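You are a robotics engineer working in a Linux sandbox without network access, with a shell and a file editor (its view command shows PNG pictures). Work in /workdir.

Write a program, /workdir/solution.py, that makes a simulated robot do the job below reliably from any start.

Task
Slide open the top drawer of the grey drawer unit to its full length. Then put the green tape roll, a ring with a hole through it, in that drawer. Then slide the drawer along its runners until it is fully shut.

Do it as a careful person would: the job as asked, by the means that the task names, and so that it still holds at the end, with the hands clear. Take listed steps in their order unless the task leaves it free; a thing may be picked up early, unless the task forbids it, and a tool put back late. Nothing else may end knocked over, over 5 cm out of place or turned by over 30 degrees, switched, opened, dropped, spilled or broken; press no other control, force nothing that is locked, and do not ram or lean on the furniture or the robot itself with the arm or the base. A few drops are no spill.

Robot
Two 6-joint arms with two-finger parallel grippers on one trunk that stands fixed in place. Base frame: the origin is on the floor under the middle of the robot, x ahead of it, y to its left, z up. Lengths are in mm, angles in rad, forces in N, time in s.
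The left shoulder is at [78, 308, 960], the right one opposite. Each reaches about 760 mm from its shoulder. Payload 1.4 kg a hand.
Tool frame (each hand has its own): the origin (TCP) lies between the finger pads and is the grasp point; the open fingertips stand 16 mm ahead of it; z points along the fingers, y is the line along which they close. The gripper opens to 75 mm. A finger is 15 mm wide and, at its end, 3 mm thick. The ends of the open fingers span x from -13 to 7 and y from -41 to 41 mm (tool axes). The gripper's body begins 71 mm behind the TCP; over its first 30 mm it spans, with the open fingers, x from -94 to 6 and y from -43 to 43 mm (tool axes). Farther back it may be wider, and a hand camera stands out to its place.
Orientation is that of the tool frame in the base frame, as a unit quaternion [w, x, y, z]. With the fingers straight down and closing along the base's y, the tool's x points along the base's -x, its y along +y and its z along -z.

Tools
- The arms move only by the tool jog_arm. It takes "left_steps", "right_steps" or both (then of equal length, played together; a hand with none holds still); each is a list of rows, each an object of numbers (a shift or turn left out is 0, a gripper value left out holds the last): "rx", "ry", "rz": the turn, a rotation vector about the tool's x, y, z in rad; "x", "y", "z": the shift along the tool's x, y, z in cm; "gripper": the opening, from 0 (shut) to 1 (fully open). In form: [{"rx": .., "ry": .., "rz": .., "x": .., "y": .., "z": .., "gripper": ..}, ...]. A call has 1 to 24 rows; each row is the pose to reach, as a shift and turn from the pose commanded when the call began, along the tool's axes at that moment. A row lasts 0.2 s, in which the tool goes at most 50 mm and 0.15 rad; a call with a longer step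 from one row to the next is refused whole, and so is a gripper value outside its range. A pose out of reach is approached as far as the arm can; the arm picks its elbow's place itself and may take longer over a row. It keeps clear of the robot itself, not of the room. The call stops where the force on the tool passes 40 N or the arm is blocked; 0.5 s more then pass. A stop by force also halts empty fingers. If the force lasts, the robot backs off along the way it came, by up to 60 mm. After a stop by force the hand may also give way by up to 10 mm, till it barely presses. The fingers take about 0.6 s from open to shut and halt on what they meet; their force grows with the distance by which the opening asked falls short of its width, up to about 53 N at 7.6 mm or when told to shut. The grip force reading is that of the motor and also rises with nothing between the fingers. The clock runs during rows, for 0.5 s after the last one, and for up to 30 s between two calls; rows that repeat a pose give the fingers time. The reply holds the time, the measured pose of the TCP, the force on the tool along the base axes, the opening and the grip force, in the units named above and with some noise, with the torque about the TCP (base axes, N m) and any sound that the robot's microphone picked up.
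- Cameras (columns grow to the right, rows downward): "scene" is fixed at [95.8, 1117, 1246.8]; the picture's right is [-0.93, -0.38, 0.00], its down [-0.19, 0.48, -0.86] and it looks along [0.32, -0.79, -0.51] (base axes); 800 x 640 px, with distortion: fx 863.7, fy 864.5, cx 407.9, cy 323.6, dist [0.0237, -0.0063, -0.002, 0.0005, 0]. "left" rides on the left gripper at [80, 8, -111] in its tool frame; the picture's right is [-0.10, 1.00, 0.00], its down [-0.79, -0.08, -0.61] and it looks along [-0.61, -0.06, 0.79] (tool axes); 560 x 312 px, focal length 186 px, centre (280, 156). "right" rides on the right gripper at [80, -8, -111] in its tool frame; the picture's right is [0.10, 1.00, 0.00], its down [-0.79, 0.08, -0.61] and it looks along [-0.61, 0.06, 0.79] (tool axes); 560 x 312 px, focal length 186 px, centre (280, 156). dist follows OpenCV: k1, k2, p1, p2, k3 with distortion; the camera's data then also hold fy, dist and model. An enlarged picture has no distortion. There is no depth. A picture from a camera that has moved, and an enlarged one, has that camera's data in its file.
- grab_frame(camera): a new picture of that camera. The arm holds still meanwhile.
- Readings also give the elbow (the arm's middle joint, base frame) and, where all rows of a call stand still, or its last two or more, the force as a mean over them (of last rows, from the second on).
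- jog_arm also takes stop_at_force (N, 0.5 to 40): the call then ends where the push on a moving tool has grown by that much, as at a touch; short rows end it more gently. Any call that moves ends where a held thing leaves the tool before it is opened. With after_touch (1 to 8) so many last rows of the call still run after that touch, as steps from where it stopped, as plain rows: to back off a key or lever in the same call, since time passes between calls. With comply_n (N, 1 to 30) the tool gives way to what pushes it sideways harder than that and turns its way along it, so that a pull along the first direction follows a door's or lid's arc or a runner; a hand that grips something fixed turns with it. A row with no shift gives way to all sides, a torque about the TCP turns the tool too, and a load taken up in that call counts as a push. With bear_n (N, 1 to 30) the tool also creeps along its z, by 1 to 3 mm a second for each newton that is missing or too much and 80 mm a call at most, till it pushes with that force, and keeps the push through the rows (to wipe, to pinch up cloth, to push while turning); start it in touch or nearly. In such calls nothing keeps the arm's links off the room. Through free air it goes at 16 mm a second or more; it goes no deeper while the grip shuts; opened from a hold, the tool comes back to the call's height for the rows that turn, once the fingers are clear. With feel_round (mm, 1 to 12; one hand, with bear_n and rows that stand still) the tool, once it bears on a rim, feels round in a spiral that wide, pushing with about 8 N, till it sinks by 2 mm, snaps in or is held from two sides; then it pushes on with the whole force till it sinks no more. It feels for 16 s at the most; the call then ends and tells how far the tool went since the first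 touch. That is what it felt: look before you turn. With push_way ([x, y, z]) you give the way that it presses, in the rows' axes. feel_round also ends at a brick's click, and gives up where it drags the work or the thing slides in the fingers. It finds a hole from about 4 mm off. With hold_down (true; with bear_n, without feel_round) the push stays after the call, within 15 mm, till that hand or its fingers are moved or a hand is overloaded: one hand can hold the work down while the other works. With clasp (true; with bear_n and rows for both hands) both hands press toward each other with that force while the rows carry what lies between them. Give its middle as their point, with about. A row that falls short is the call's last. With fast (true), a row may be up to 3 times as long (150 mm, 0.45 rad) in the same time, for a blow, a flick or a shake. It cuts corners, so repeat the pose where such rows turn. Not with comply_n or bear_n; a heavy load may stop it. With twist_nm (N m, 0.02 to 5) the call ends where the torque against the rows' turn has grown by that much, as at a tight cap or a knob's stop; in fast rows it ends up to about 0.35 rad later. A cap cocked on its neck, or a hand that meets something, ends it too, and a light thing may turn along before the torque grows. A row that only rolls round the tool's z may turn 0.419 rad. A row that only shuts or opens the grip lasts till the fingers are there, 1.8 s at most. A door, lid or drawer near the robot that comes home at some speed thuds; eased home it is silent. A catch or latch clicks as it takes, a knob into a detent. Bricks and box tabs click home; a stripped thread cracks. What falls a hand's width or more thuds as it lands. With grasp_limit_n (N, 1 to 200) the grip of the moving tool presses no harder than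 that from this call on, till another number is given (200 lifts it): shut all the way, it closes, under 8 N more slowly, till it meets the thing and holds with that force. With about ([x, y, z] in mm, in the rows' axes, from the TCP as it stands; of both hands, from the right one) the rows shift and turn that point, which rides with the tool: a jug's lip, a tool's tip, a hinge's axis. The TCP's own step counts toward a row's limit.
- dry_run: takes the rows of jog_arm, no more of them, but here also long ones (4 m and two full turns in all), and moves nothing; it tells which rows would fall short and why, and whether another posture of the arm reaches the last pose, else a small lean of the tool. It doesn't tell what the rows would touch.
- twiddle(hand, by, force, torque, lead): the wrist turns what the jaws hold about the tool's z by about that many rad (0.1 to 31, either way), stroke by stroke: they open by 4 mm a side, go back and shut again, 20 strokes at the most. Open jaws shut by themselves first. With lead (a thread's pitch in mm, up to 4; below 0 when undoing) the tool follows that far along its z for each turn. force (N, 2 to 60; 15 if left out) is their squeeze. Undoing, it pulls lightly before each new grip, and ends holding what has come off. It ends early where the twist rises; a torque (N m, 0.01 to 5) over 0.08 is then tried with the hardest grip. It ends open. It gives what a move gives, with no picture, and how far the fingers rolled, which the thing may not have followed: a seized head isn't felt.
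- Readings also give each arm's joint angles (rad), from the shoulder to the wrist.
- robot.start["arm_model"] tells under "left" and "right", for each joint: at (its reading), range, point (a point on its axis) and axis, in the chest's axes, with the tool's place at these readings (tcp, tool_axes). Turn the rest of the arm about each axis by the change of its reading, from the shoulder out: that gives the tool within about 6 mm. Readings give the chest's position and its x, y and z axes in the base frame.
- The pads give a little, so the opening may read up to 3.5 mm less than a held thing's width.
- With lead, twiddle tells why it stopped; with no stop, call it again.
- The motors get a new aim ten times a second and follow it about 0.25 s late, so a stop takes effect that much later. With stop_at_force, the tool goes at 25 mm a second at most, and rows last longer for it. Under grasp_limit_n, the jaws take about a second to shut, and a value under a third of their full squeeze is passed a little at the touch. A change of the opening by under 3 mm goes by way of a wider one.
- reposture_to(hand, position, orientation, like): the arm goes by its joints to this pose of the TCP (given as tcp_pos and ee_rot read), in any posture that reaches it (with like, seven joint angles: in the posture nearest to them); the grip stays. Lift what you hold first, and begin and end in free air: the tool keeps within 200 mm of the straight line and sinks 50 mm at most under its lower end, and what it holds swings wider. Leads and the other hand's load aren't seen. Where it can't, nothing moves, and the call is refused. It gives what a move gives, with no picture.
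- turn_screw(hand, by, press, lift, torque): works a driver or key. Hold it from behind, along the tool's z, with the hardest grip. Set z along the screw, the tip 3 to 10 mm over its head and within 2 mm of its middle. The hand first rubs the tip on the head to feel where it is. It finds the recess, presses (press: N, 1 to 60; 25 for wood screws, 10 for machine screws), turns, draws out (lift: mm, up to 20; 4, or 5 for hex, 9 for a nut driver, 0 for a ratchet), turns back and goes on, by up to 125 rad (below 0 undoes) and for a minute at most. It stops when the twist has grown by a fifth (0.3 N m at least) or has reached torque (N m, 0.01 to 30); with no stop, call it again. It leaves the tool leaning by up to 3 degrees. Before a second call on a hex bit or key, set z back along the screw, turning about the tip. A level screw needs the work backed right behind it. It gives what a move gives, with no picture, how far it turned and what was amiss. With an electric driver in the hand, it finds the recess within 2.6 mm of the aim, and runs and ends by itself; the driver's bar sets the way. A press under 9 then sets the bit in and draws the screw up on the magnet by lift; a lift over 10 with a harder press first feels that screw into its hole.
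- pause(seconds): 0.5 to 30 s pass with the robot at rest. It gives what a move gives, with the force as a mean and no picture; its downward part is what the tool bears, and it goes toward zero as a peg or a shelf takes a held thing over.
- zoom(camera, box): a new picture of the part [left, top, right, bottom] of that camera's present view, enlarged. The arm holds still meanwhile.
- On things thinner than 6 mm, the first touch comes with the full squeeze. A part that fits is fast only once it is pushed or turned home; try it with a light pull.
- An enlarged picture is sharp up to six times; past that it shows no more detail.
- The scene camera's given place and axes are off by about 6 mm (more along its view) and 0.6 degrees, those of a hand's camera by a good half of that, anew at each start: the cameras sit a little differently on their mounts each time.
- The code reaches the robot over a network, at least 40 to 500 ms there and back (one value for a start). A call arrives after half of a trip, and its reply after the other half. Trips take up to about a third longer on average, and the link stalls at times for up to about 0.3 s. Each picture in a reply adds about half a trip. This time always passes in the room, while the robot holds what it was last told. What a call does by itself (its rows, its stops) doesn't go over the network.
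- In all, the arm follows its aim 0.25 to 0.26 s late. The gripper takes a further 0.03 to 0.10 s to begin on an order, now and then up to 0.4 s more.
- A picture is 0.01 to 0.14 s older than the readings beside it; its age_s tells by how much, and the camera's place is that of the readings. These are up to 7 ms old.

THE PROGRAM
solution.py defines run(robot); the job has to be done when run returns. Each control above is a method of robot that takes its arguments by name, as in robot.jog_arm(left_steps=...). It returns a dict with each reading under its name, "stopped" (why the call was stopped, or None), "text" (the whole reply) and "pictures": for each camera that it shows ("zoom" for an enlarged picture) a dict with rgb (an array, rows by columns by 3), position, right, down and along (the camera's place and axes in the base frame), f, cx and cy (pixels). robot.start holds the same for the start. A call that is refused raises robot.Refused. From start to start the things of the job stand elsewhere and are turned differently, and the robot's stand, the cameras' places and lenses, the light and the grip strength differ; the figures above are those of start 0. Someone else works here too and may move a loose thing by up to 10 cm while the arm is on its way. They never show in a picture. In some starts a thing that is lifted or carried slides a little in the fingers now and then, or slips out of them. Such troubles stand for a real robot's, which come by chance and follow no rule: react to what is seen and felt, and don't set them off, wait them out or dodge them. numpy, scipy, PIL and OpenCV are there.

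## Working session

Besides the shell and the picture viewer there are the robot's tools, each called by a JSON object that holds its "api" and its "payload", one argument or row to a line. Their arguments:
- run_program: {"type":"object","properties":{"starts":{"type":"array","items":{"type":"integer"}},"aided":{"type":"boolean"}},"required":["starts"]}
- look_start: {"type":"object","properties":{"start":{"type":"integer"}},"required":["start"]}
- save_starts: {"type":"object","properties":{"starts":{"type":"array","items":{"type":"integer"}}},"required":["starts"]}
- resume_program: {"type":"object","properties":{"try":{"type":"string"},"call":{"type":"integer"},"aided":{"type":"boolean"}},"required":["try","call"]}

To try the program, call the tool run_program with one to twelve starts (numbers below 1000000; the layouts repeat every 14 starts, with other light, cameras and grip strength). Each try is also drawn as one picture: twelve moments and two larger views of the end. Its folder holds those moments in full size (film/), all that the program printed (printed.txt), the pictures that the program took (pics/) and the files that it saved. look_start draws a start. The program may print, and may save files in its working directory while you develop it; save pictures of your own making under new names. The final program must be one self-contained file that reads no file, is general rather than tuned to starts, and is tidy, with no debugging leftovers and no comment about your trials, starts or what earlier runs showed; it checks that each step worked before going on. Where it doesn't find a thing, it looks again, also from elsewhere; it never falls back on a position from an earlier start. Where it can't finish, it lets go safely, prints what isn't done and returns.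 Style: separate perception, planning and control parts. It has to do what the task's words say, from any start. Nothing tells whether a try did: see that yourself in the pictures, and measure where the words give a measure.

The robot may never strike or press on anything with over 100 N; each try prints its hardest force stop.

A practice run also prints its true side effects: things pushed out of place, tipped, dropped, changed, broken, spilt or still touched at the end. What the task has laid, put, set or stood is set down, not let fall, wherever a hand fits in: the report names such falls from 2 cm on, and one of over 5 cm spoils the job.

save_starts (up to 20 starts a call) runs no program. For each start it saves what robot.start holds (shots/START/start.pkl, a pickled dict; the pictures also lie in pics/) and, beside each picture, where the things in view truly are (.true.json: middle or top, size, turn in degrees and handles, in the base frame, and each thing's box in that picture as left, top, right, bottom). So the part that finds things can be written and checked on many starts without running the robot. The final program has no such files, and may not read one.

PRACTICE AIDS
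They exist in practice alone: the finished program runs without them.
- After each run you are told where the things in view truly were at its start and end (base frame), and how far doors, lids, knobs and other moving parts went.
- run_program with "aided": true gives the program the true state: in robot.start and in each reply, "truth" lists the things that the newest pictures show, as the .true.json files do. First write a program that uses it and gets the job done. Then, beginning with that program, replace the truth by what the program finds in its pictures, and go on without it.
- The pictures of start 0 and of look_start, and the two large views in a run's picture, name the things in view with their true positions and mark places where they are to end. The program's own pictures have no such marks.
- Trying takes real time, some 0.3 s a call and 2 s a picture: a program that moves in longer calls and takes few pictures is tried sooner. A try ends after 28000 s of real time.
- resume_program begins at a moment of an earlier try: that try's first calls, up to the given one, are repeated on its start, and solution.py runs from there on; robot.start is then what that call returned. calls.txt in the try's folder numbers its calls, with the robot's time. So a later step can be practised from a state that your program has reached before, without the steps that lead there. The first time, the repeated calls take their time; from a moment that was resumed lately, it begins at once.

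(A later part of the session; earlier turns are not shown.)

View /workdir/dev/v.png

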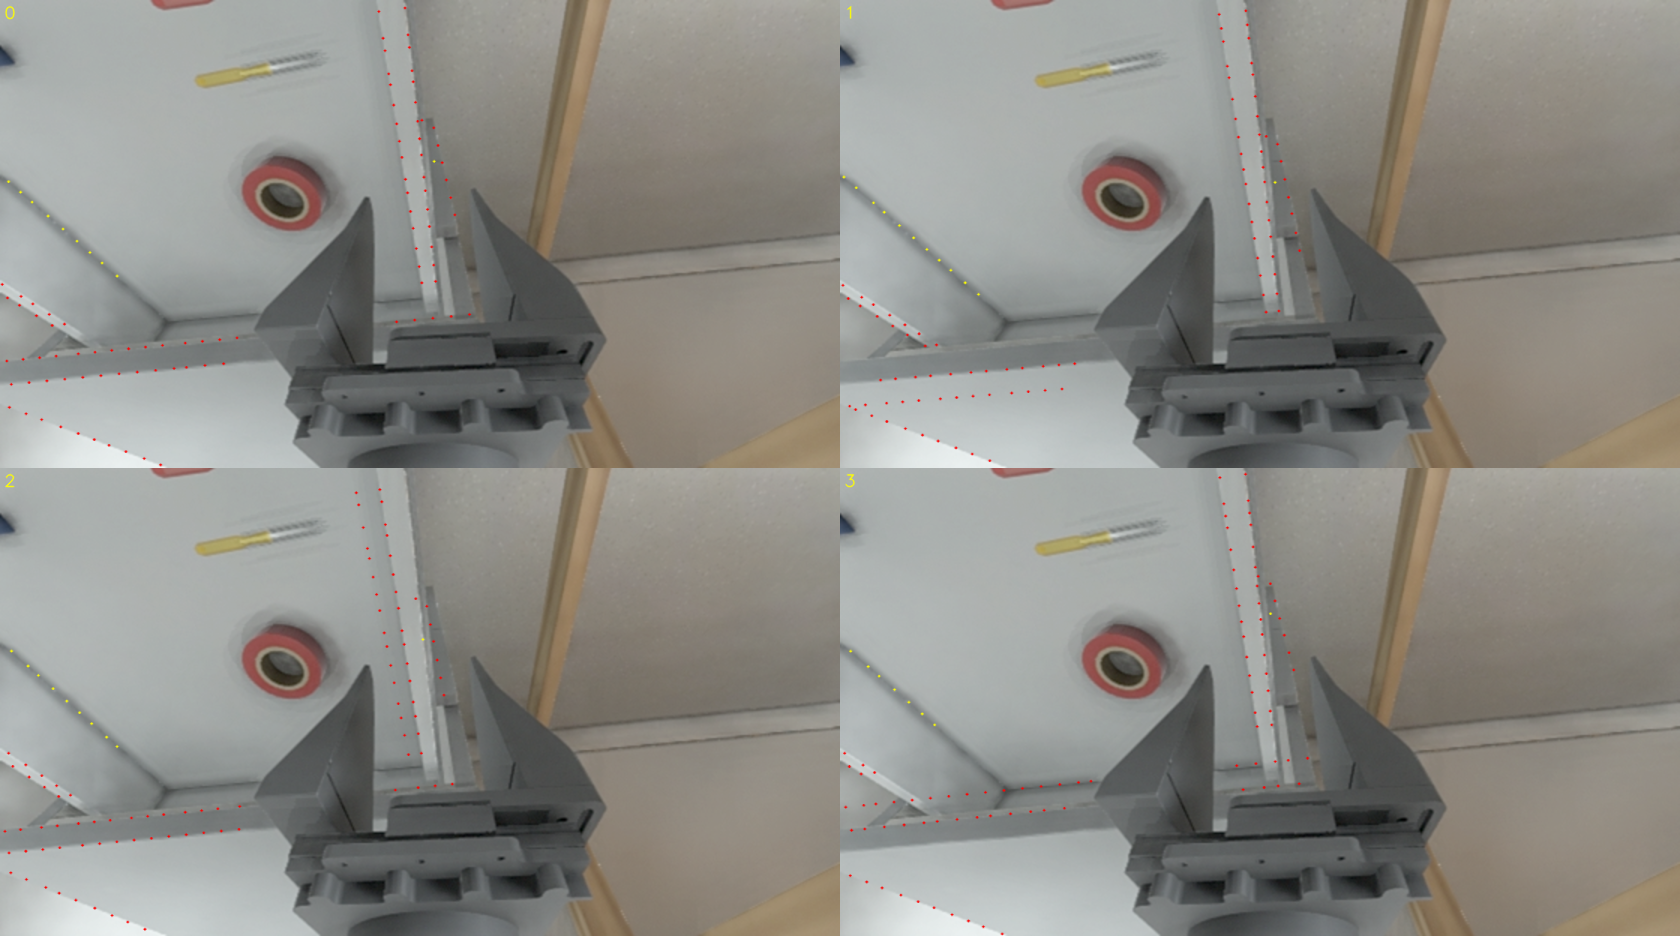

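```bash
cd /workdir; ls; wc -l src/*; cat dev/build.sh; cat src/a_head.py
```

```text
dev
pics
runs
shots
solution.py
src
start0
  135 src/a_head.py
  468 src/b_see.py
  347 src/c_plan.py
  112 src/d_ctl.py
  399 src/e_job.py
 1461 total
cd /workdir; cat src/[a-e]_*.py > solution.py; [ "$1" = clean ] || cat dev/trace.py >> solution.py; python3 -m py_compile solution.py && rm -rf __pycache__
"""Open the top drawer fully, lay the green tape roll in it, and shut the drawer.

Lengths are in mm, angles in rad. Poses are 4 x 4 matrices. The "unit frame" has its
origin on the floor under the shut top handle, x along the way the drawers open, z up.

Parts: geometry, perception (pictures to poses), planning (poses and ways for the arms),
control (moving an arm), and the job itself.
"""
import itertools
import re
from collections import Counter
from dataclasses import dataclass

import cv2
import numpy as np
from scipy import ndimage
from scipy.optimize import least_squares
from scipy.spatial.transform import Rotation

# The drawer unit's make, in the unit frame.
FRONT, BACK, HALF_WIDTH, FOOT, TOP = -37.0, -592.0, 210.0, 48.0, 600.0
BAR_HEIGHTS, BAR_HALF, BAR_RADIUS = (516.0, 367.0, 157.0), 85.0, 6.0
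GAP_HEIGHTS = (576.0, 457.5, 278.0)
PANEL_BACK, PANEL_FOOT, PANEL_TOP = -55.0, 459.0, 574.0
TRAY_FRONT, TRAY_FLOOR, TRAY_RIM = -68.0, 490.0, 550.0
WALL_INNER, WALL_OUTER = 166.0, 178.0
TRAVEL = 455.0

# The tape roll's make.
TAPE_RADIUS, TAPE_CORE_RADIUS, TAPE_HEIGHT = 31.0, 19.0, 19.0

# The robot's make, in the base frame.
FULL_OPENING, COLUMN_RADIUS = 75.0, 85.0
PLATFORM = np.array([[[-250.0, -460.0, 780.0], [160.0, 460.0, 858.0]]])

X, Y, Z = np.eye(3)


class Trouble(Exception):
    """A step did not work out."""


# ======================================================================================
# Geometry
# ======================================================================================

def normed(v):
    v = np.asarray(v, float)
    return v / np.linalg.norm(v, axis=-1, keepdims=True)


def dot(a, b):
    return (a * b).sum(axis=-1)


def turn(vector):
    return Rotation.from_rotvec(vector).as_matrix()


def turn_vector(matrix):
    return Rotation.from_matrix(matrix).as_rotvec()


def pose(axes=np.eye(3), place=(0.0, 0.0, 0.0)):
    result = np.eye(4)
    result[:3, :3], result[:3, 3] = axes, place
    return result


def inverse(p):
    return pose(p[:3, :3].T, -p[:3, :3].T @ p[:3, 3])


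def apply(p, points):
    return np.asarray(points, float) @ p[:3, :3].T + p[:3, 3]


def shifted(p, by):
    return pose(p[:3, :3], p[:3, 3] + by)


def raised(p, height):
    return shifted(p, Z * max(0.0, height - p[2, 3]))


def backed(p, distance):
    """The pose drawn back along the tool's fingers."""
    return shifted(p, -distance * p[:3, 2])


def heading(azimuth):
    return np.array([np.cos(azimuth), np.sin(azimuth), 0.0])


def azimuth_of(v):
    return np.arctan2(v[1], v[0])


def leaning(azimuth, lean, roll=0.0):
    """Tool axes with the fingers leaning from straight down toward an azimuth."""
    return turn(Z * azimuth) @ turn(Y * (np.pi - lean)) @ turn(Z * roll)


def gap_between(a, b):
    """Distance and angle between two poses."""
    return (np.linalg.norm(a[:3, 3] - b[:3, 3]),
            np.linalg.norm(turn_vector(a[:3, :3].T @ b[:3, :3])))


def line_of_poses(a, b, step=30.0, turn_step=0.1):
    """Evenly spaced poses after a, up to b."""
    distance, angle = gap_between(a, b)
    count = max(1, int(np.ceil(max(distance / step, angle / turn_step))))
    shares = np.arange(1, count + 1)[:, None] / count
    poses = np.tile(np.eye(4), (count, 1, 1))
    poses[:, :3, :3] = a[:3, :3] @ turn(shares * turn_vector(a[:3, :3].T @ b[:3, :3]))
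    poses[:, :3, 3] = a[:3, 3] + shares * (b[:3, 3] - a[:3, 3])
    return poses


def poses_through(stops, step=30.0, turn_step=0.1):
    """Poses on straight lines from the first stop through the others."""
    return np.concatenate([line_of_poses(a, b, step, turn_step) for a, b in itertools.pairwise(stops)])


def unit_boxes(opening, spread=0.0):
    """The unit's solid parts as (low corner, high corner), with its top drawer out by opening +- spread."""
    under, least, most = TRAY_FLOOR - 12, opening - spread, opening + spread
    return np.array([
        [[BACK, -HALF_WIDTH, FOOT], [FRONT, HALF_WIDTH, TOP]],
        [[PANEL_BACK + least, -HALF_WIDTH, PANEL_FOOT], [FRONT + most, HALF_WIDTH, PANEL_TOP]],
        [[TRAY_FRONT + least, -WALL_OUTER, under], [FRONT + most, WALL_OUTER, TRAY_RIM]],
        [[TRAY_FRONT, -WALL_OUTER, under], [FRONT + most, WALL_OUTER, TRAY_FLOOR]],
        [[TRAY_FRONT, -WALL_OUTER, under], [FRONT + most, -WALL_INNER, TRAY_RIM]],
        [[TRAY_FRONT, WALL_INNER, under], [FRONT + most, WALL_OUTER, TRAY_RIM]]])
```

```bash
cd /workdir; cat src/b_see.py
```

```text
# ======================================================================================
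# Perception
# ======================================================================================

class View:
    """An undistorted picture with its camera; for a hand camera also the tool's reading."""

    def __init__(self, picture, tool=None, mount_error=(0.0, 0.0, 0.0), width=None):
        self.rgb = np.ascontiguousarray(picture["rgb"], np.uint8)
        self.focal = np.array([picture["f"], picture.get("fy", picture["f"])], float)
        self.centre = np.array([picture["cx"], picture["cy"]], float)
        axes = np.array([picture[k] for k in ("right", "down", "along")], float).T
        self.camera = pose(Rotation.from_matrix(axes).as_matrix(), picture["position"])
        self.shade = np.log(self.rgb.astype(np.float32).mean(axis=2) + 10)
        self.colours = np.log(cv2.GaussianBlur(self.rgb.astype(np.float32), (0, 0), 0.8) + 10)
        self.tool = tool
        self.hidden = np.zeros(self.shade.shape, np.uint8)
        if tool is not None:
            self.mount = shifted(inverse(tool) @ self.camera, mount_error)
            self.camera = tool @ self.mount
        if width is not None:
            self._hide_gripper(width)

    def _hide_gripper(self, width):
        body = [(x, y, z) for x in (-94, 6) for y in (-50, 50) for z in (-65, -115)]
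        fingers = [[(x, side * (width / 2 + y), z) for x, y, z in
                    ((7, 0, 16), (7, 3, 16), (-10, 0, 16), (-94, 0, -60),
                     (10, 0, -65), (8, 24, -54), (10, 25, -65))]
                   for side in (-1, 1)]
        for part in [body] + fingers:
            outline = cv2.convexHull(self.project(self.mount, part).round().astype(np.int32))
            cv2.fillConvexPoly(self.hidden, outline, 1)
            cv2.polylines(self.hidden, [outline], True, 1, int(self.focal[0] / 30))

    def project(self, camera, points):
        local = apply(inverse(camera), points)
        return local[..., :2] / np.maximum(local[..., 2:], 1.0) * self.focal + self.centre

    def size_of(self, camera, point, length):
        """How many pixels a length at a point spans."""
        return length * self.focal[0] / np.linalg.norm(point - camera[:3, 3], axis=-1)

    def rays(self, camera, pixels):
        flat = (np.asarray(pixels, float) - self.centre) / self.focal
        return np.concatenate([flat, np.ones_like(flat[..., :1])], -1) @ camera[:3, :3].T

    def on_level(self, camera, pixels, height):
        rays = self.rays(camera, pixels)
        return camera[:3, 3] + rays * (height - camera[2, 3]) / np.minimum(rays[..., 2:], -1e-3)

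    def sample(self, layer, pixels):
        """Values of a layer at pixels; NaN beyond the picture and where the gripper is."""
        layer = np.where(self.hidden > 0, np.nan, layer).astype(np.float32)
        where = np.moveaxis(np.asarray(pixels)[..., ::-1], -1, 0)
        return ndimage.map_coordinates(layer, where, order=1, cval=np.nan, prefilter=False)


def unblocked(eye, points, boxes):
    """Which points the eye sees past the boxes."""
    way = (points - eye)[:, None, :] + 1e-9
    low, high = (boxes[:, 0] + 1.5 - eye) / way, (boxes[:, 1] - 1.5 - eye) / way
    enter, leave = np.minimum(low, high).max(axis=2), np.maximum(low, high).min(axis=2)
    return ~((enter < leave) & (enter < 1) & (leave > 0)).any(axis=1)


# ---- The drawer unit: its edges are fitted to a hand camera's picture ----

STEP, SEAM, BRIGHT_INSIDE = range(3)


def unit_lines(eye, opening):
    """The unit's lines as (start, end, kind, moves with the drawer, a point inside)."""
    lines = []

    def add(a, b, kind=STEP, moves=False, inside=None):
        by = X * opening * moves
        lines.append((np.add(a, by), np.add(b, by), kind, moves,
                      np.add(a if inside is None else inside, by)))

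    def across(x, half, z, kind=STEP, moves=False):
        add((x, -half, z), (x, half, z), kind, moves)

    def rod(a, b, radius, kind, moves):
        side = radius * normed(np.cross(b - a, eye - a - X * opening * moves))
        for sign in (-1, 1):
            add(a + sign * side, b + sign * side, kind, moves, a)
            if kind == BRIGHT_INSIDE:
                end = (a + b + sign * (b - a)) / 2
                add(end - 0.7 * side, end + 0.7 * side, kind, moves, (a + b) / 2)

    is_open = opening > 25
    for height in BAR_HEIGHTS:
        moves = height == BAR_HEIGHTS[0]
        rod(Z * height - Y * BAR_HALF, Z * height + Y * BAR_HALF, BAR_RADIUS, BRIGHT_INSIDE, moves)
    for height in GAP_HEIGHTS[2 * is_open:]:
        across(FRONT, HALF_WIDTH, height, SEAM)
    for x, z in ((FRONT, TOP), (FRONT, FOOT), (BACK, TOP)):
        across(x, HALF_WIDTH, z)
    for sign in (-1, 1):
        y = sign * HALF_WIDTH
        add((FRONT, y, TOP), (BACK, y, TOP))
        add((FRONT, y, FOOT), (FRONT, y, PANEL_FOOT if is_open else TOP))
        if is_open:
            length = TRAY_FRONT + opening
            add((FRONT, y, PANEL_TOP), (PANEL_BACK, y, PANEL_TOP), moves=True)
            for y, z, kind in ((WALL_OUTER, TRAY_RIM, STEP), (WALL_INNER, TRAY_RIM, STEP),
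                               (WALL_INNER, TRAY_FLOOR, SEAM)):
                add((FRONT, sign * y, z), (length, sign * y, z), kind)
    if is_open:
        across(FRONT, HALF_WIDTH, GAP_HEIGHTS[0] + 2)
        across(FRONT, HALF_WIDTH, PANEL_TOP, moves=True)
        across(PANEL_BACK, HALF_WIDTH, PANEL_TOP, moves=True)
        across(TRAY_FRONT, WALL_INNER, TRAY_FLOOR, SEAM, moves=True)
    return lines


def line_pieces(view, camera, opening, spacing=12.0):
    """Short visible pieces of the unit's lines, about evenly spaced in the picture."""
    eye, boxes, rows = camera[:3, 3], unit_boxes(opening), []
    bars = np.array([[opening * (z == BAR_HEIGHTS[0]), 0, z] for z in BAR_HEIGHTS])[:, None]
    bars = bars + np.outer((-1, 1), (BAR_RADIUS + 2, BAR_HALF, BAR_RADIUS + 2))
    size = np.array(view.shade.shape[::-1])
    for a, b, kind, moves, inside in unit_lines(eye, opening):
        length = np.linalg.norm(b - a)
        count = max(1, int(length / 5)) if length > 20 else 1
        points = a + (b - a) * (np.arange(count)[:, None] + 0.5) / count
        pixels = view.project(camera, points)
        seen = ((points - eye) @ camera[:3, 2] > 30) & ((pixels > 0) & (pixels < size - 1)).all(1)
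        seen &= unblocked(eye, points, boxes if kind == BRIGHT_INSIDE else np.vstack([boxes, bars]))
        points, pixels = points[seen], pixels[seen]
        along = view.project(camera, points + (b - a) / length) - pixels
        scale = np.linalg.norm(along, axis=1)
        run = np.floor(np.cumsum(scale * length / count) / spacing + 0.5)
        for i in np.flatnonzero((np.diff(run, prepend=0) > 0) | (count == 1)):
            normal = np.array([along[i, 1], -along[i, 0]]) / max(scale[i], 1e-6)
            if (view.project(camera, points[i] + normed(inside - a + 1e-9)) - pixels[i]) @ normal < 0:
                normal = -normal
            half = min(spacing, scale[i] * length) / 2
            rows.append([*points[i], *pixels[i], *normal, half, kind, moves])
    rows = np.array(rows).reshape(-1, 10)
    return rows[view.hidden[rows[:, 4].astype(int), rows[:, 3].astype(int)] == 0]


def strongest_peaks(response, offsets, keep):
    """Offsets and heights of the highest local maxima in each row."""
    left, mid, right = response[:, :-2], response[:, 1:-1], response[:, 2:]
    height = np.nan_to_num(np.where((mid > left) & (mid >= right), np.maximum(mid, 0), 0))
    with np.errstate(all="ignore"):
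        fine = np.clip(np.nan_to_num(0.5 * (left - right) / (left - 2 * mid + right)), -0.5, 0.5)
    best = np.argsort(-height, axis=1)[:, :keep]
    places = offsets[1:-1] + fine * (offsets[1] - offsets[0])
    return np.take_along_axis(places, best, 1), np.take_along_axis(height, best, 1)


def edge_candidates(view, pieces, reach):
    """For each piece, where across it the picture shows such a line, and how clearly (0 to 1)."""
    offsets = np.arange(-reach - 4.0, reach + 5.0)
    normal, kind = pieces[:, 5:7], pieces[:, 8:9]
    along = normal[:, ::-1] * (1, -1) * pieces[:, 7:8]
    pixels = (pieces[:, None, None, 3:5] + offsets[:, None, None] * normal[:, None, None]
              + np.linspace(-1, 1, 7)[:, None] * along[:, None, None])
    profile = view.sample(view.shade, pixels).mean(axis=2)
    slope = ndimage.gaussian_filter1d(profile, 0.9, order=1, truncate=3, mode="nearest")
    dip = ndimage.correlate1d(profile, np.array([1, 1, -1, -2, -1, 1, 1]) / 6, mode="nearest")
    response = np.where(kind == STEP, abs(slope), np.where(kind == SEAM, dip, slope / 2))
    places, heights = strongest_peaks(response, offsets, 3 + int(reach) // 5)
    return places, heights ** 2 / (heights ** 2 + 0.012 ** 2)


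def greyness(view, camera, opening, pieces, places):
    """For each candidate, whether the picture is as grey as the gripper where the unit would be (0 to 1)."""
    warmth = view.colours[..., 0] - view.colours[..., 2]
    warmth = warmth - np.median(warmth[view.hidden > 0])
    eye, middles, normals, result = camera[:3, 3], pieces[:, 3:5], pieces[:, 5:7], np.ones_like(places)
    for sign in (-1, 1):
        beside = middles + sign * normals * view.size_of(camera, pieces[:, :3], 4.0)[:, None]
        on_unit = ~unblocked(eye, eye + 2000 * view.rays(camera, beside), unit_boxes(opening))
        seen = view.sample(warmth, middles[:, None] + (places[..., None] + 2.5 * sign) * normals[:, None])
        result[on_unit] *= np.clip((0.22 - np.nan_to_num(seen[on_unit])) / 0.14, 0, 1)
    return np.where(pieces[:, 8:9] == BRIGHT_INSIDE, 1.0, result)


@dataclass
class UnitFit:
    """The tool's pose in the unit frame and the drawer's opening, as a picture shows them."""
    tool: np.ndarray
    opening: float
    score: float = 0.0
    share: float = 0.0

    def changed(self, by, score=0.0, share=0.0):
        return UnitFit(pose(turn(by[:3]) @ self.tool[:3, :3], self.tool[:3, 3] + by[3:6]),
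                       self.opening + by[6], score, share)

    def change_from(self, other):
        return np.r_[turn_vector(self.tool[:3, :3] @ other.tool[:3, :3].T),
                     self.tool[:3, 3] - other.tool[:3, 3], self.opening - other.opening]


def align(slopes, places, strengths, present, starts):
    """Bring line pieces onto their candidates, from one or many starts about the present state.

    A state counts each unknown in units of its doubt; slopes tells how far that moves each piece.
    Gives the distinct results, best first, as (state, score, share of the pieces matched).
    """
    places = places + (slopes @ present)[:, None]

    def match(states, blur):
        misses = places - (states @ slopes.T)[..., None]
        weights = strengths * np.exp(-0.5 * (misses / blur) ** 2)
        pick = weights.argmax(axis=2)[..., None]
        return (np.take_along_axis(weights, pick, 2)[..., 0],
                np.take_along_axis(misses, pick, 2)[..., 0])

    def merit(states, blur):
        return match(states, blur)[0].sum(axis=1) - 0.5 * (states ** 2).sum(axis=1)

    states, blurs = present[None], (2.5, 2.0, 1.5, 1.2, 1.0, 1.0)
    if starts > 1:
        states = present + np.random.default_rng(0).normal(size=(starts, len(present)))
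        states, blurs = states[np.argsort(-merit(states, 5.0))[:starts // 20]], (6, 5, 4, 3) + blurs
    for blur in blurs:
        weights, misses = match(states, blur)
        weights = weights / blur ** 2
        normal = (weights[:, None] * slopes.T) @ slopes + np.eye(len(present))
        pull = (weights * misses) @ slopes - states
        states = states + np.linalg.solve(normal, pull[..., None])[..., 0]
    merits, shares, results = merit(states, 1.2), match(states, 1.2)[0].mean(axis=1), []
    for i in np.argsort(-merits):
        if len(results) < 4 and all(abs(slopes @ (states[i] - r[0])).max() > 3 for r in results):
            results.append((states[i], merits[i], shares[i]))
    return results


def refit_unit(view, fit, guess, doubt, reach, starts):
    """Better fits near a fit, held to the guess by the doubt of each unknown."""
    camera = fit.tool @ view.mount
    pieces = line_pieces(view, camera, fit.opening)
    if len(pieces) < 8:
        return []
    moved = [view.project(fit.changed(by).tool @ view.mount,
                          pieces[:, :3] + by[6] * pieces[:, 9:] * X) for by in np.diag(doubt) / 100]
    slopes = ((np.array(moved) - pieces[:, 3:5]) * pieces[:, 5:7]).sum(axis=2).T * 100
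    places, strengths = edge_candidates(view, pieces, reach)
    strengths *= greyness(view, camera, fit.opening, pieces, places)
    results = align(slopes, places, strengths, fit.change_from(guess) / doubt, starts)
    return [guess.changed(state * doubt, score, share) for state, score, share in results]


def fit_unit(view, guess, turn_doubt, shift_doubt, opening_doubt):
    """The best fit of the unit near a guess, or None."""
    doubt = np.r_[[turn_doubt] * 3, [shift_doubt] * 3, opening_doubt]
    fits = refit_unit(view, guess, guess, doubt, 45, 3000)
    for reach in (10, 6, 5):
        fits = [better for fit in fits for better in refit_unit(view, fit, guess, doubt, reach, 1)]
    return max(fits, key=lambda fit: fit.score, default=None)


def handle_guesses(view, count=6, cell=5.0):
    """Level poses of the unit at which bright bars line up with its three handles."""
    ridges = cv2.morphologyEx(cv2.GaussianBlur(view.shade, (0, 0), 0.7), cv2.MORPH_TOPHAT,
                              cv2.getStructuringElement(cv2.MORPH_ELLIPSE, (11, 11)))
    ridges = np.clip((ridges - 0.08) / 0.25, 0, 1)
    ridges *= cv2.cvtColor(view.rgb, cv2.COLOR_RGB2HSV)[..., 1] < 90
    xs, ys = np.meshgrid(np.arange(100, 1000, cell), np.arange(-900, 900, cell))
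    layers = [np.nan_to_num(view.sample(ridges, view.project(
        view.camera, np.dstack([xs, ys, np.full_like(xs, height)])))) for height in BAR_HEIGHTS]
    u, v = np.meshgrid(*[np.arange(-28, 29) * cell] * 2)
    yaws, scores = np.radians(np.arange(0, 180, 5)), []
    for yaw in yaws:
        off, along = abs(u * np.cos(yaw) + v * np.sin(yaw)), abs(v * np.cos(yaw) - u * np.sin(yaw))
        bar = (off < 6) & (along < BAR_HALF)
        beside = (off > 14) & (off < 30) & (along < BAR_HALF)
        beyond = (off < 6) & (along > BAR_HALF + 15) & (along < BAR_HALF + 50)
        kernel = (bar / bar.sum() - beside / beside.sum() - 0.7 * beyond / beyond.sum())
        scores.append(sum(cv2.dilate(cv2.filter2D(layer, -1, kernel), np.ones((slack, slack)))
                          for layer, slack in zip(layers, (1, 5, 11))))
    best, best_yaw, guesses = np.max(scores, axis=0), np.argmax(scores, axis=0), []
    for _ in range(count):
        i = np.unravel_index(best.argmax(), best.shape)
        place, yaw = np.array([xs[i], ys[i], 0]), yaws[best_yaw[i]]
        if heading(yaw) @ place > 0:
            yaw += np.pi
        guesses.append(pose(turn(Z * yaw), place))
        best[np.hypot(xs - xs[i], ys - ys[i]) < 50] = -np.inf
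    return guesses


def search_unit(view):
    """The best fit of the shut unit anywhere in a hand camera's picture, or None."""
    fits = [fit_unit(view, UnitFit(inverse(guess) @ view.tool, 0.0), 0.05, 25.0, 0.1)
            for guess in handle_guesses(view)]
    return max(filter(None, fits), key=lambda fit: fit.score, default=None)


# ---- The camera's true seat on the hand: from the outline of the open fingers ----

FINGER_EDGES = (
    ((7.9, 39.7, 12), (7.9, 44.4, -14), (7.9, 53.2, -35), (7.9, 60.7, -54)),
    ((-7.7, 37.5, 10), (-16.9, 37.5, 0), (-26.3, 37.5, -15), (-37.0, 37.5, -32)),
    ((6.6, 37.5, 5), (11.7, 37.5, -50)))


def mount_error(views, doubt=3.0):
    """How far the camera sits from its given place (tool axes), from views with open fingers."""
    points, ways = np.array([
        (a + share * (b - a), (b - a) / 6)
        for edge in FINGER_EDGES for side in (-1, 1)
        for a, b in itertools.pairwise(np.multiply(edge, (1, side, 1)))
        for share in (1 / 6, 1 / 2, 5 / 6)]).swapaxes(0, 1)
    evidence = []
    for view in views:
        pixels = view.project(view.mount, points)
        along = view.project(view.mount, points + ways) - pixels
        normals = normed(along[:, ::-1] * (1, -1))
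        pieces = np.c_[points, pixels, normals, np.linalg.norm(along, axis=1), np.full(len(points), STEP)]
        moved = np.array([view.project(shifted(view.mount, by), points) for by in np.eye(3) * doubt])
        evidence.append((((moved - pixels) * normals).sum(axis=2).T, *edge_candidates(view, pieces, 16)))
    state, _, share = align(*map(np.concatenate, zip(*evidence)), np.zeros(3), 600)[0]
    return state * doubt if share > 0.5 else np.zeros(3)


# ---- The tape roll: its outline is fitted to a green patch ----

@dataclass
class Tape:
    centre: np.ndarray
    axis: np.ndarray

    def seen_from(self, frame):
        return Tape(apply(frame, self.centre), frame[:3, :3] @ self.axis)

    def half_height(self):
        upright = abs(self.axis[2])
        return TAPE_HEIGHT / 2 * upright + TAPE_RADIUS * np.sqrt(max(0.0, 1 - upright ** 2))


def green_patches(view):
    """Masks of the green patches in a picture, largest first; each takes in the paler green beside it."""
    red, green, blue = np.moveaxis(cv2.GaussianBlur(view.rgb.astype(np.float32), (0, 0), 0.6), 2, 0)
    cast = np.median(green) / np.array([np.median(red), np.median(blue)])
    red, blue = red * np.clip(cast[0], 0.85, 1.15), blue * np.clip(cast[1], 0.85, 1.15)
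    greenness = (green - np.maximum(red, blue)) / (green + 15)
    strong = greenness > 0.16
    mask = (strong | ndimage.binary_erosion(greenness > 0.09)) & (view.hidden == 0)
    labels, count = ndimage.label(ndimage.binary_opening(strong, np.ones((2, 2))))
    sizes = np.bincount(labels.ravel(), minlength=count + 1)[1:]
    return [ndimage.binary_dilation(labels == i + 1, iterations=int(np.sqrt(sizes[i]) / 2), mask=mask)
            for i in np.argsort(-sizes)[:6] if sizes[i] >= 20]


def middle_of(patch):
    return np.argwhere(patch).mean(axis=0)[::-1]


def patch_rim(view, patch):
    """Pixels along a patch's rim, except where the gripper or the picture's edge cuts it."""
    soft = cv2.resize(cv2.GaussianBlur(patch.astype(np.float32), (0, 0), 0.7), None, fx=3, fy=3)
    contours, _ = cv2.findContours((soft > 0.5).astype(np.uint8), cv2.RETR_LIST, cv2.CHAIN_APPROX_NONE)
    if not contours:
        return np.zeros((0, 2))
    rim = (np.vstack(contours)[:, 0] - 1) / 3
    inside = ((rim > 1.5) & (rim < np.array(patch.shape[::-1]) - 2.5)).all(axis=1)
    rim = rim[inside & np.isfinite(view.sample(view.shade, rim))]
    return rim[::max(1, len(rim) // 200)]


def fit_tape(view, camera, patch, guess, height_doubt, tilt_doubt, in_sight=0.5):
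    """The roll near a guess whose outline and core match a patch, with a share of them in sight; or None."""
    rim = patch_rim(view, patch)
    if len(rim) < 25:
        return None
    ring = np.array([heading(a) for a in np.linspace(0, 2 * np.pi, 60, endpoint=False)])
    body = np.vstack([ring * TAPE_RADIUS + Z * z * TAPE_HEIGHT / 2 for z in (-1, 1)])
    core = ring * TAPE_CORE_RADIUS + Z * TAPE_HEIGHT / 2
    ways = np.array([heading(a)[:2] for a in np.linspace(0, 2 * np.pi, 120, endpoint=False)]).T
    lying = Rotation.align_vectors([guess.axis], [Z])[0].as_matrix()

    def placed(state):
        return pose(lying @ turn([state[3], state[4], 0]), state[:3])

    def misses(state):
        outside = [(rim @ ways - (view.project(camera, apply(placed(state), shape)) @ ways).max(0)).max(1)
                   for shape in (body, core)]
        return np.where(abs(outside[0]) < abs(outside[1]), *outside)

    def residuals(state):
        return np.r_[misses(state) * 0.5, (state[2] - guess.centre[2]) / height_doubt, state[3:] / tilt_doubt]

    eye = camera[:3, 3]
    toward = normed(view.rays(camera, middle_of(patch)))
    state = np.r_[eye + toward * np.linalg.norm(guess.centre - eye), 0, 0]
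    for slack in (4.0, 0.7):
        state = least_squares(residuals, state, loss="soft_l1", f_scale=slack,
                              x_scale=[1, 1, 1, 0.02, 0.02], max_nfev=40).x
    matched = abs(misses(state)) < 1 + view.size_of(camera, state[:3], 1.6)
    spokes = rim[matched] - view.project(camera, state[:3])
    sectors = np.unique(np.floor(azimuth_of(spokes.T) * 6 / np.pi))
    if matched.mean() < 0.7 or len(sectors) < 12 * in_sight:
        return None
    return Tape(state[:3], placed(state)[:3, 2])


def rests_at(point, opening, slack=40.0):
    """Whether a point is over the unit's top or the open tray, at a roll's height."""
    x, y, z = point
    if z > (TOP + TRAY_RIM) / 2:
        return BACK - slack < x < FRONT + slack and abs(y) < HALF_WIDTH + slack
    return FRONT - slack < x < TRAY_FRONT + opening + slack and abs(y) < WALL_INNER + slack


def find_tape(view, camera, opening):
    """The roll lying on the unit's top or in its tray (unit frame), or None."""
    found = []
    for patch in green_patches(view):
        for floor in (TOP, TRAY_FLOOR):
            guess = Tape(view.on_level(camera, middle_of(patch), floor + TAPE_HEIGHT / 2), Z)
            if rests_at(guess.centre, opening, 80.0):
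                tape = fit_tape(view, camera, patch, guess, 5.0, 0.03, 0.75)
                if tape and abs(tape.centre[2] - guess.centre[2]) < 35 and rests_at(tape.centre, opening):
                    found.append((abs(tape.centre[2] - guess.centre[2]), tape))
    return min(found, key=lambda entry: entry[0], default=(0, None))[1]


def find_tape_near(view, camera, guess, height_doubt, tilt_doubt):
    """The roll about where a guess has it, or None."""
    expected, size = view.project(camera, guess.centre), view.size_of(camera, guess.centre, TAPE_RADIUS)
    near = [patch for patch in green_patches(view) if np.linalg.norm(middle_of(patch) - expected) < 2 * size]
    tape = fit_tape(view, camera, np.any(near, axis=0), guess, height_doubt, tilt_doubt) if near else None
    return tape if tape and np.linalg.norm(tape.centre - guess.centre) < 35 else None


# ---- What else lies in the drawer ----

class TrayMap:
    """Which cells of the open tray's floor were seen, and which of them hold something."""
    CELL = 4.0

    def __init__(self, opening):
        self.opening = opening
        xs, ys = np.meshgrid(np.arange(FRONT, TRAY_FRONT + opening - 20, self.CELL),
                             np.arange(-WALL_INNER + 14, WALL_INNER - 13, self.CELL), indexing="ij")
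        self.cells = np.dstack([xs, ys, np.full_like(xs, TRAY_FLOOR)])
        self.seen = np.zeros(xs.shape, bool)
        self.taken = np.zeros(xs.shape, bool)
        self.room = np.zeros(xs.shape)

    def add(self, view, camera):
        pixels = view.project(camera, self.cells)
        floor = np.dstack([view.sample(view.colours[..., c], pixels) for c in range(3)])
        seen = unblocked(camera[:3, 3], self.cells.reshape(-1, 3), unit_boxes(self.opening))
        seen = seen.reshape(self.seen.shape) & np.isfinite(floor[..., 0])
        seen = ndimage.binary_erosion(seen, iterations=2, border_value=1)
        if not seen.any():
            return
        nearest = ndimage.distance_transform_edt(~seen, return_distances=False, return_indices=True)
        floor = floor[tuple(nearest)]
        odd = floor - ndimage.median_filter(floor, size=(27, 27, 1), mode="reflect")
        self.taken |= seen & ((abs(odd).max(axis=2) > 0.2) | (np.ptp(odd, axis=2) > 0.12))
        self.seen |= seen
        self.room = ndimage.distance_transform_edt(self.seen & ~self.taken) * self.CELL

    def room_at(self, points):
        """How far points are, in plan, from anything taken or unseen."""
        index = (np.asarray(points)[..., :2] - self.cells[0, 0, :2]) / self.CELL
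        return ndimage.map_coordinates(self.room, np.moveaxis(index, -1, 0), order=1, mode="nearest")
```

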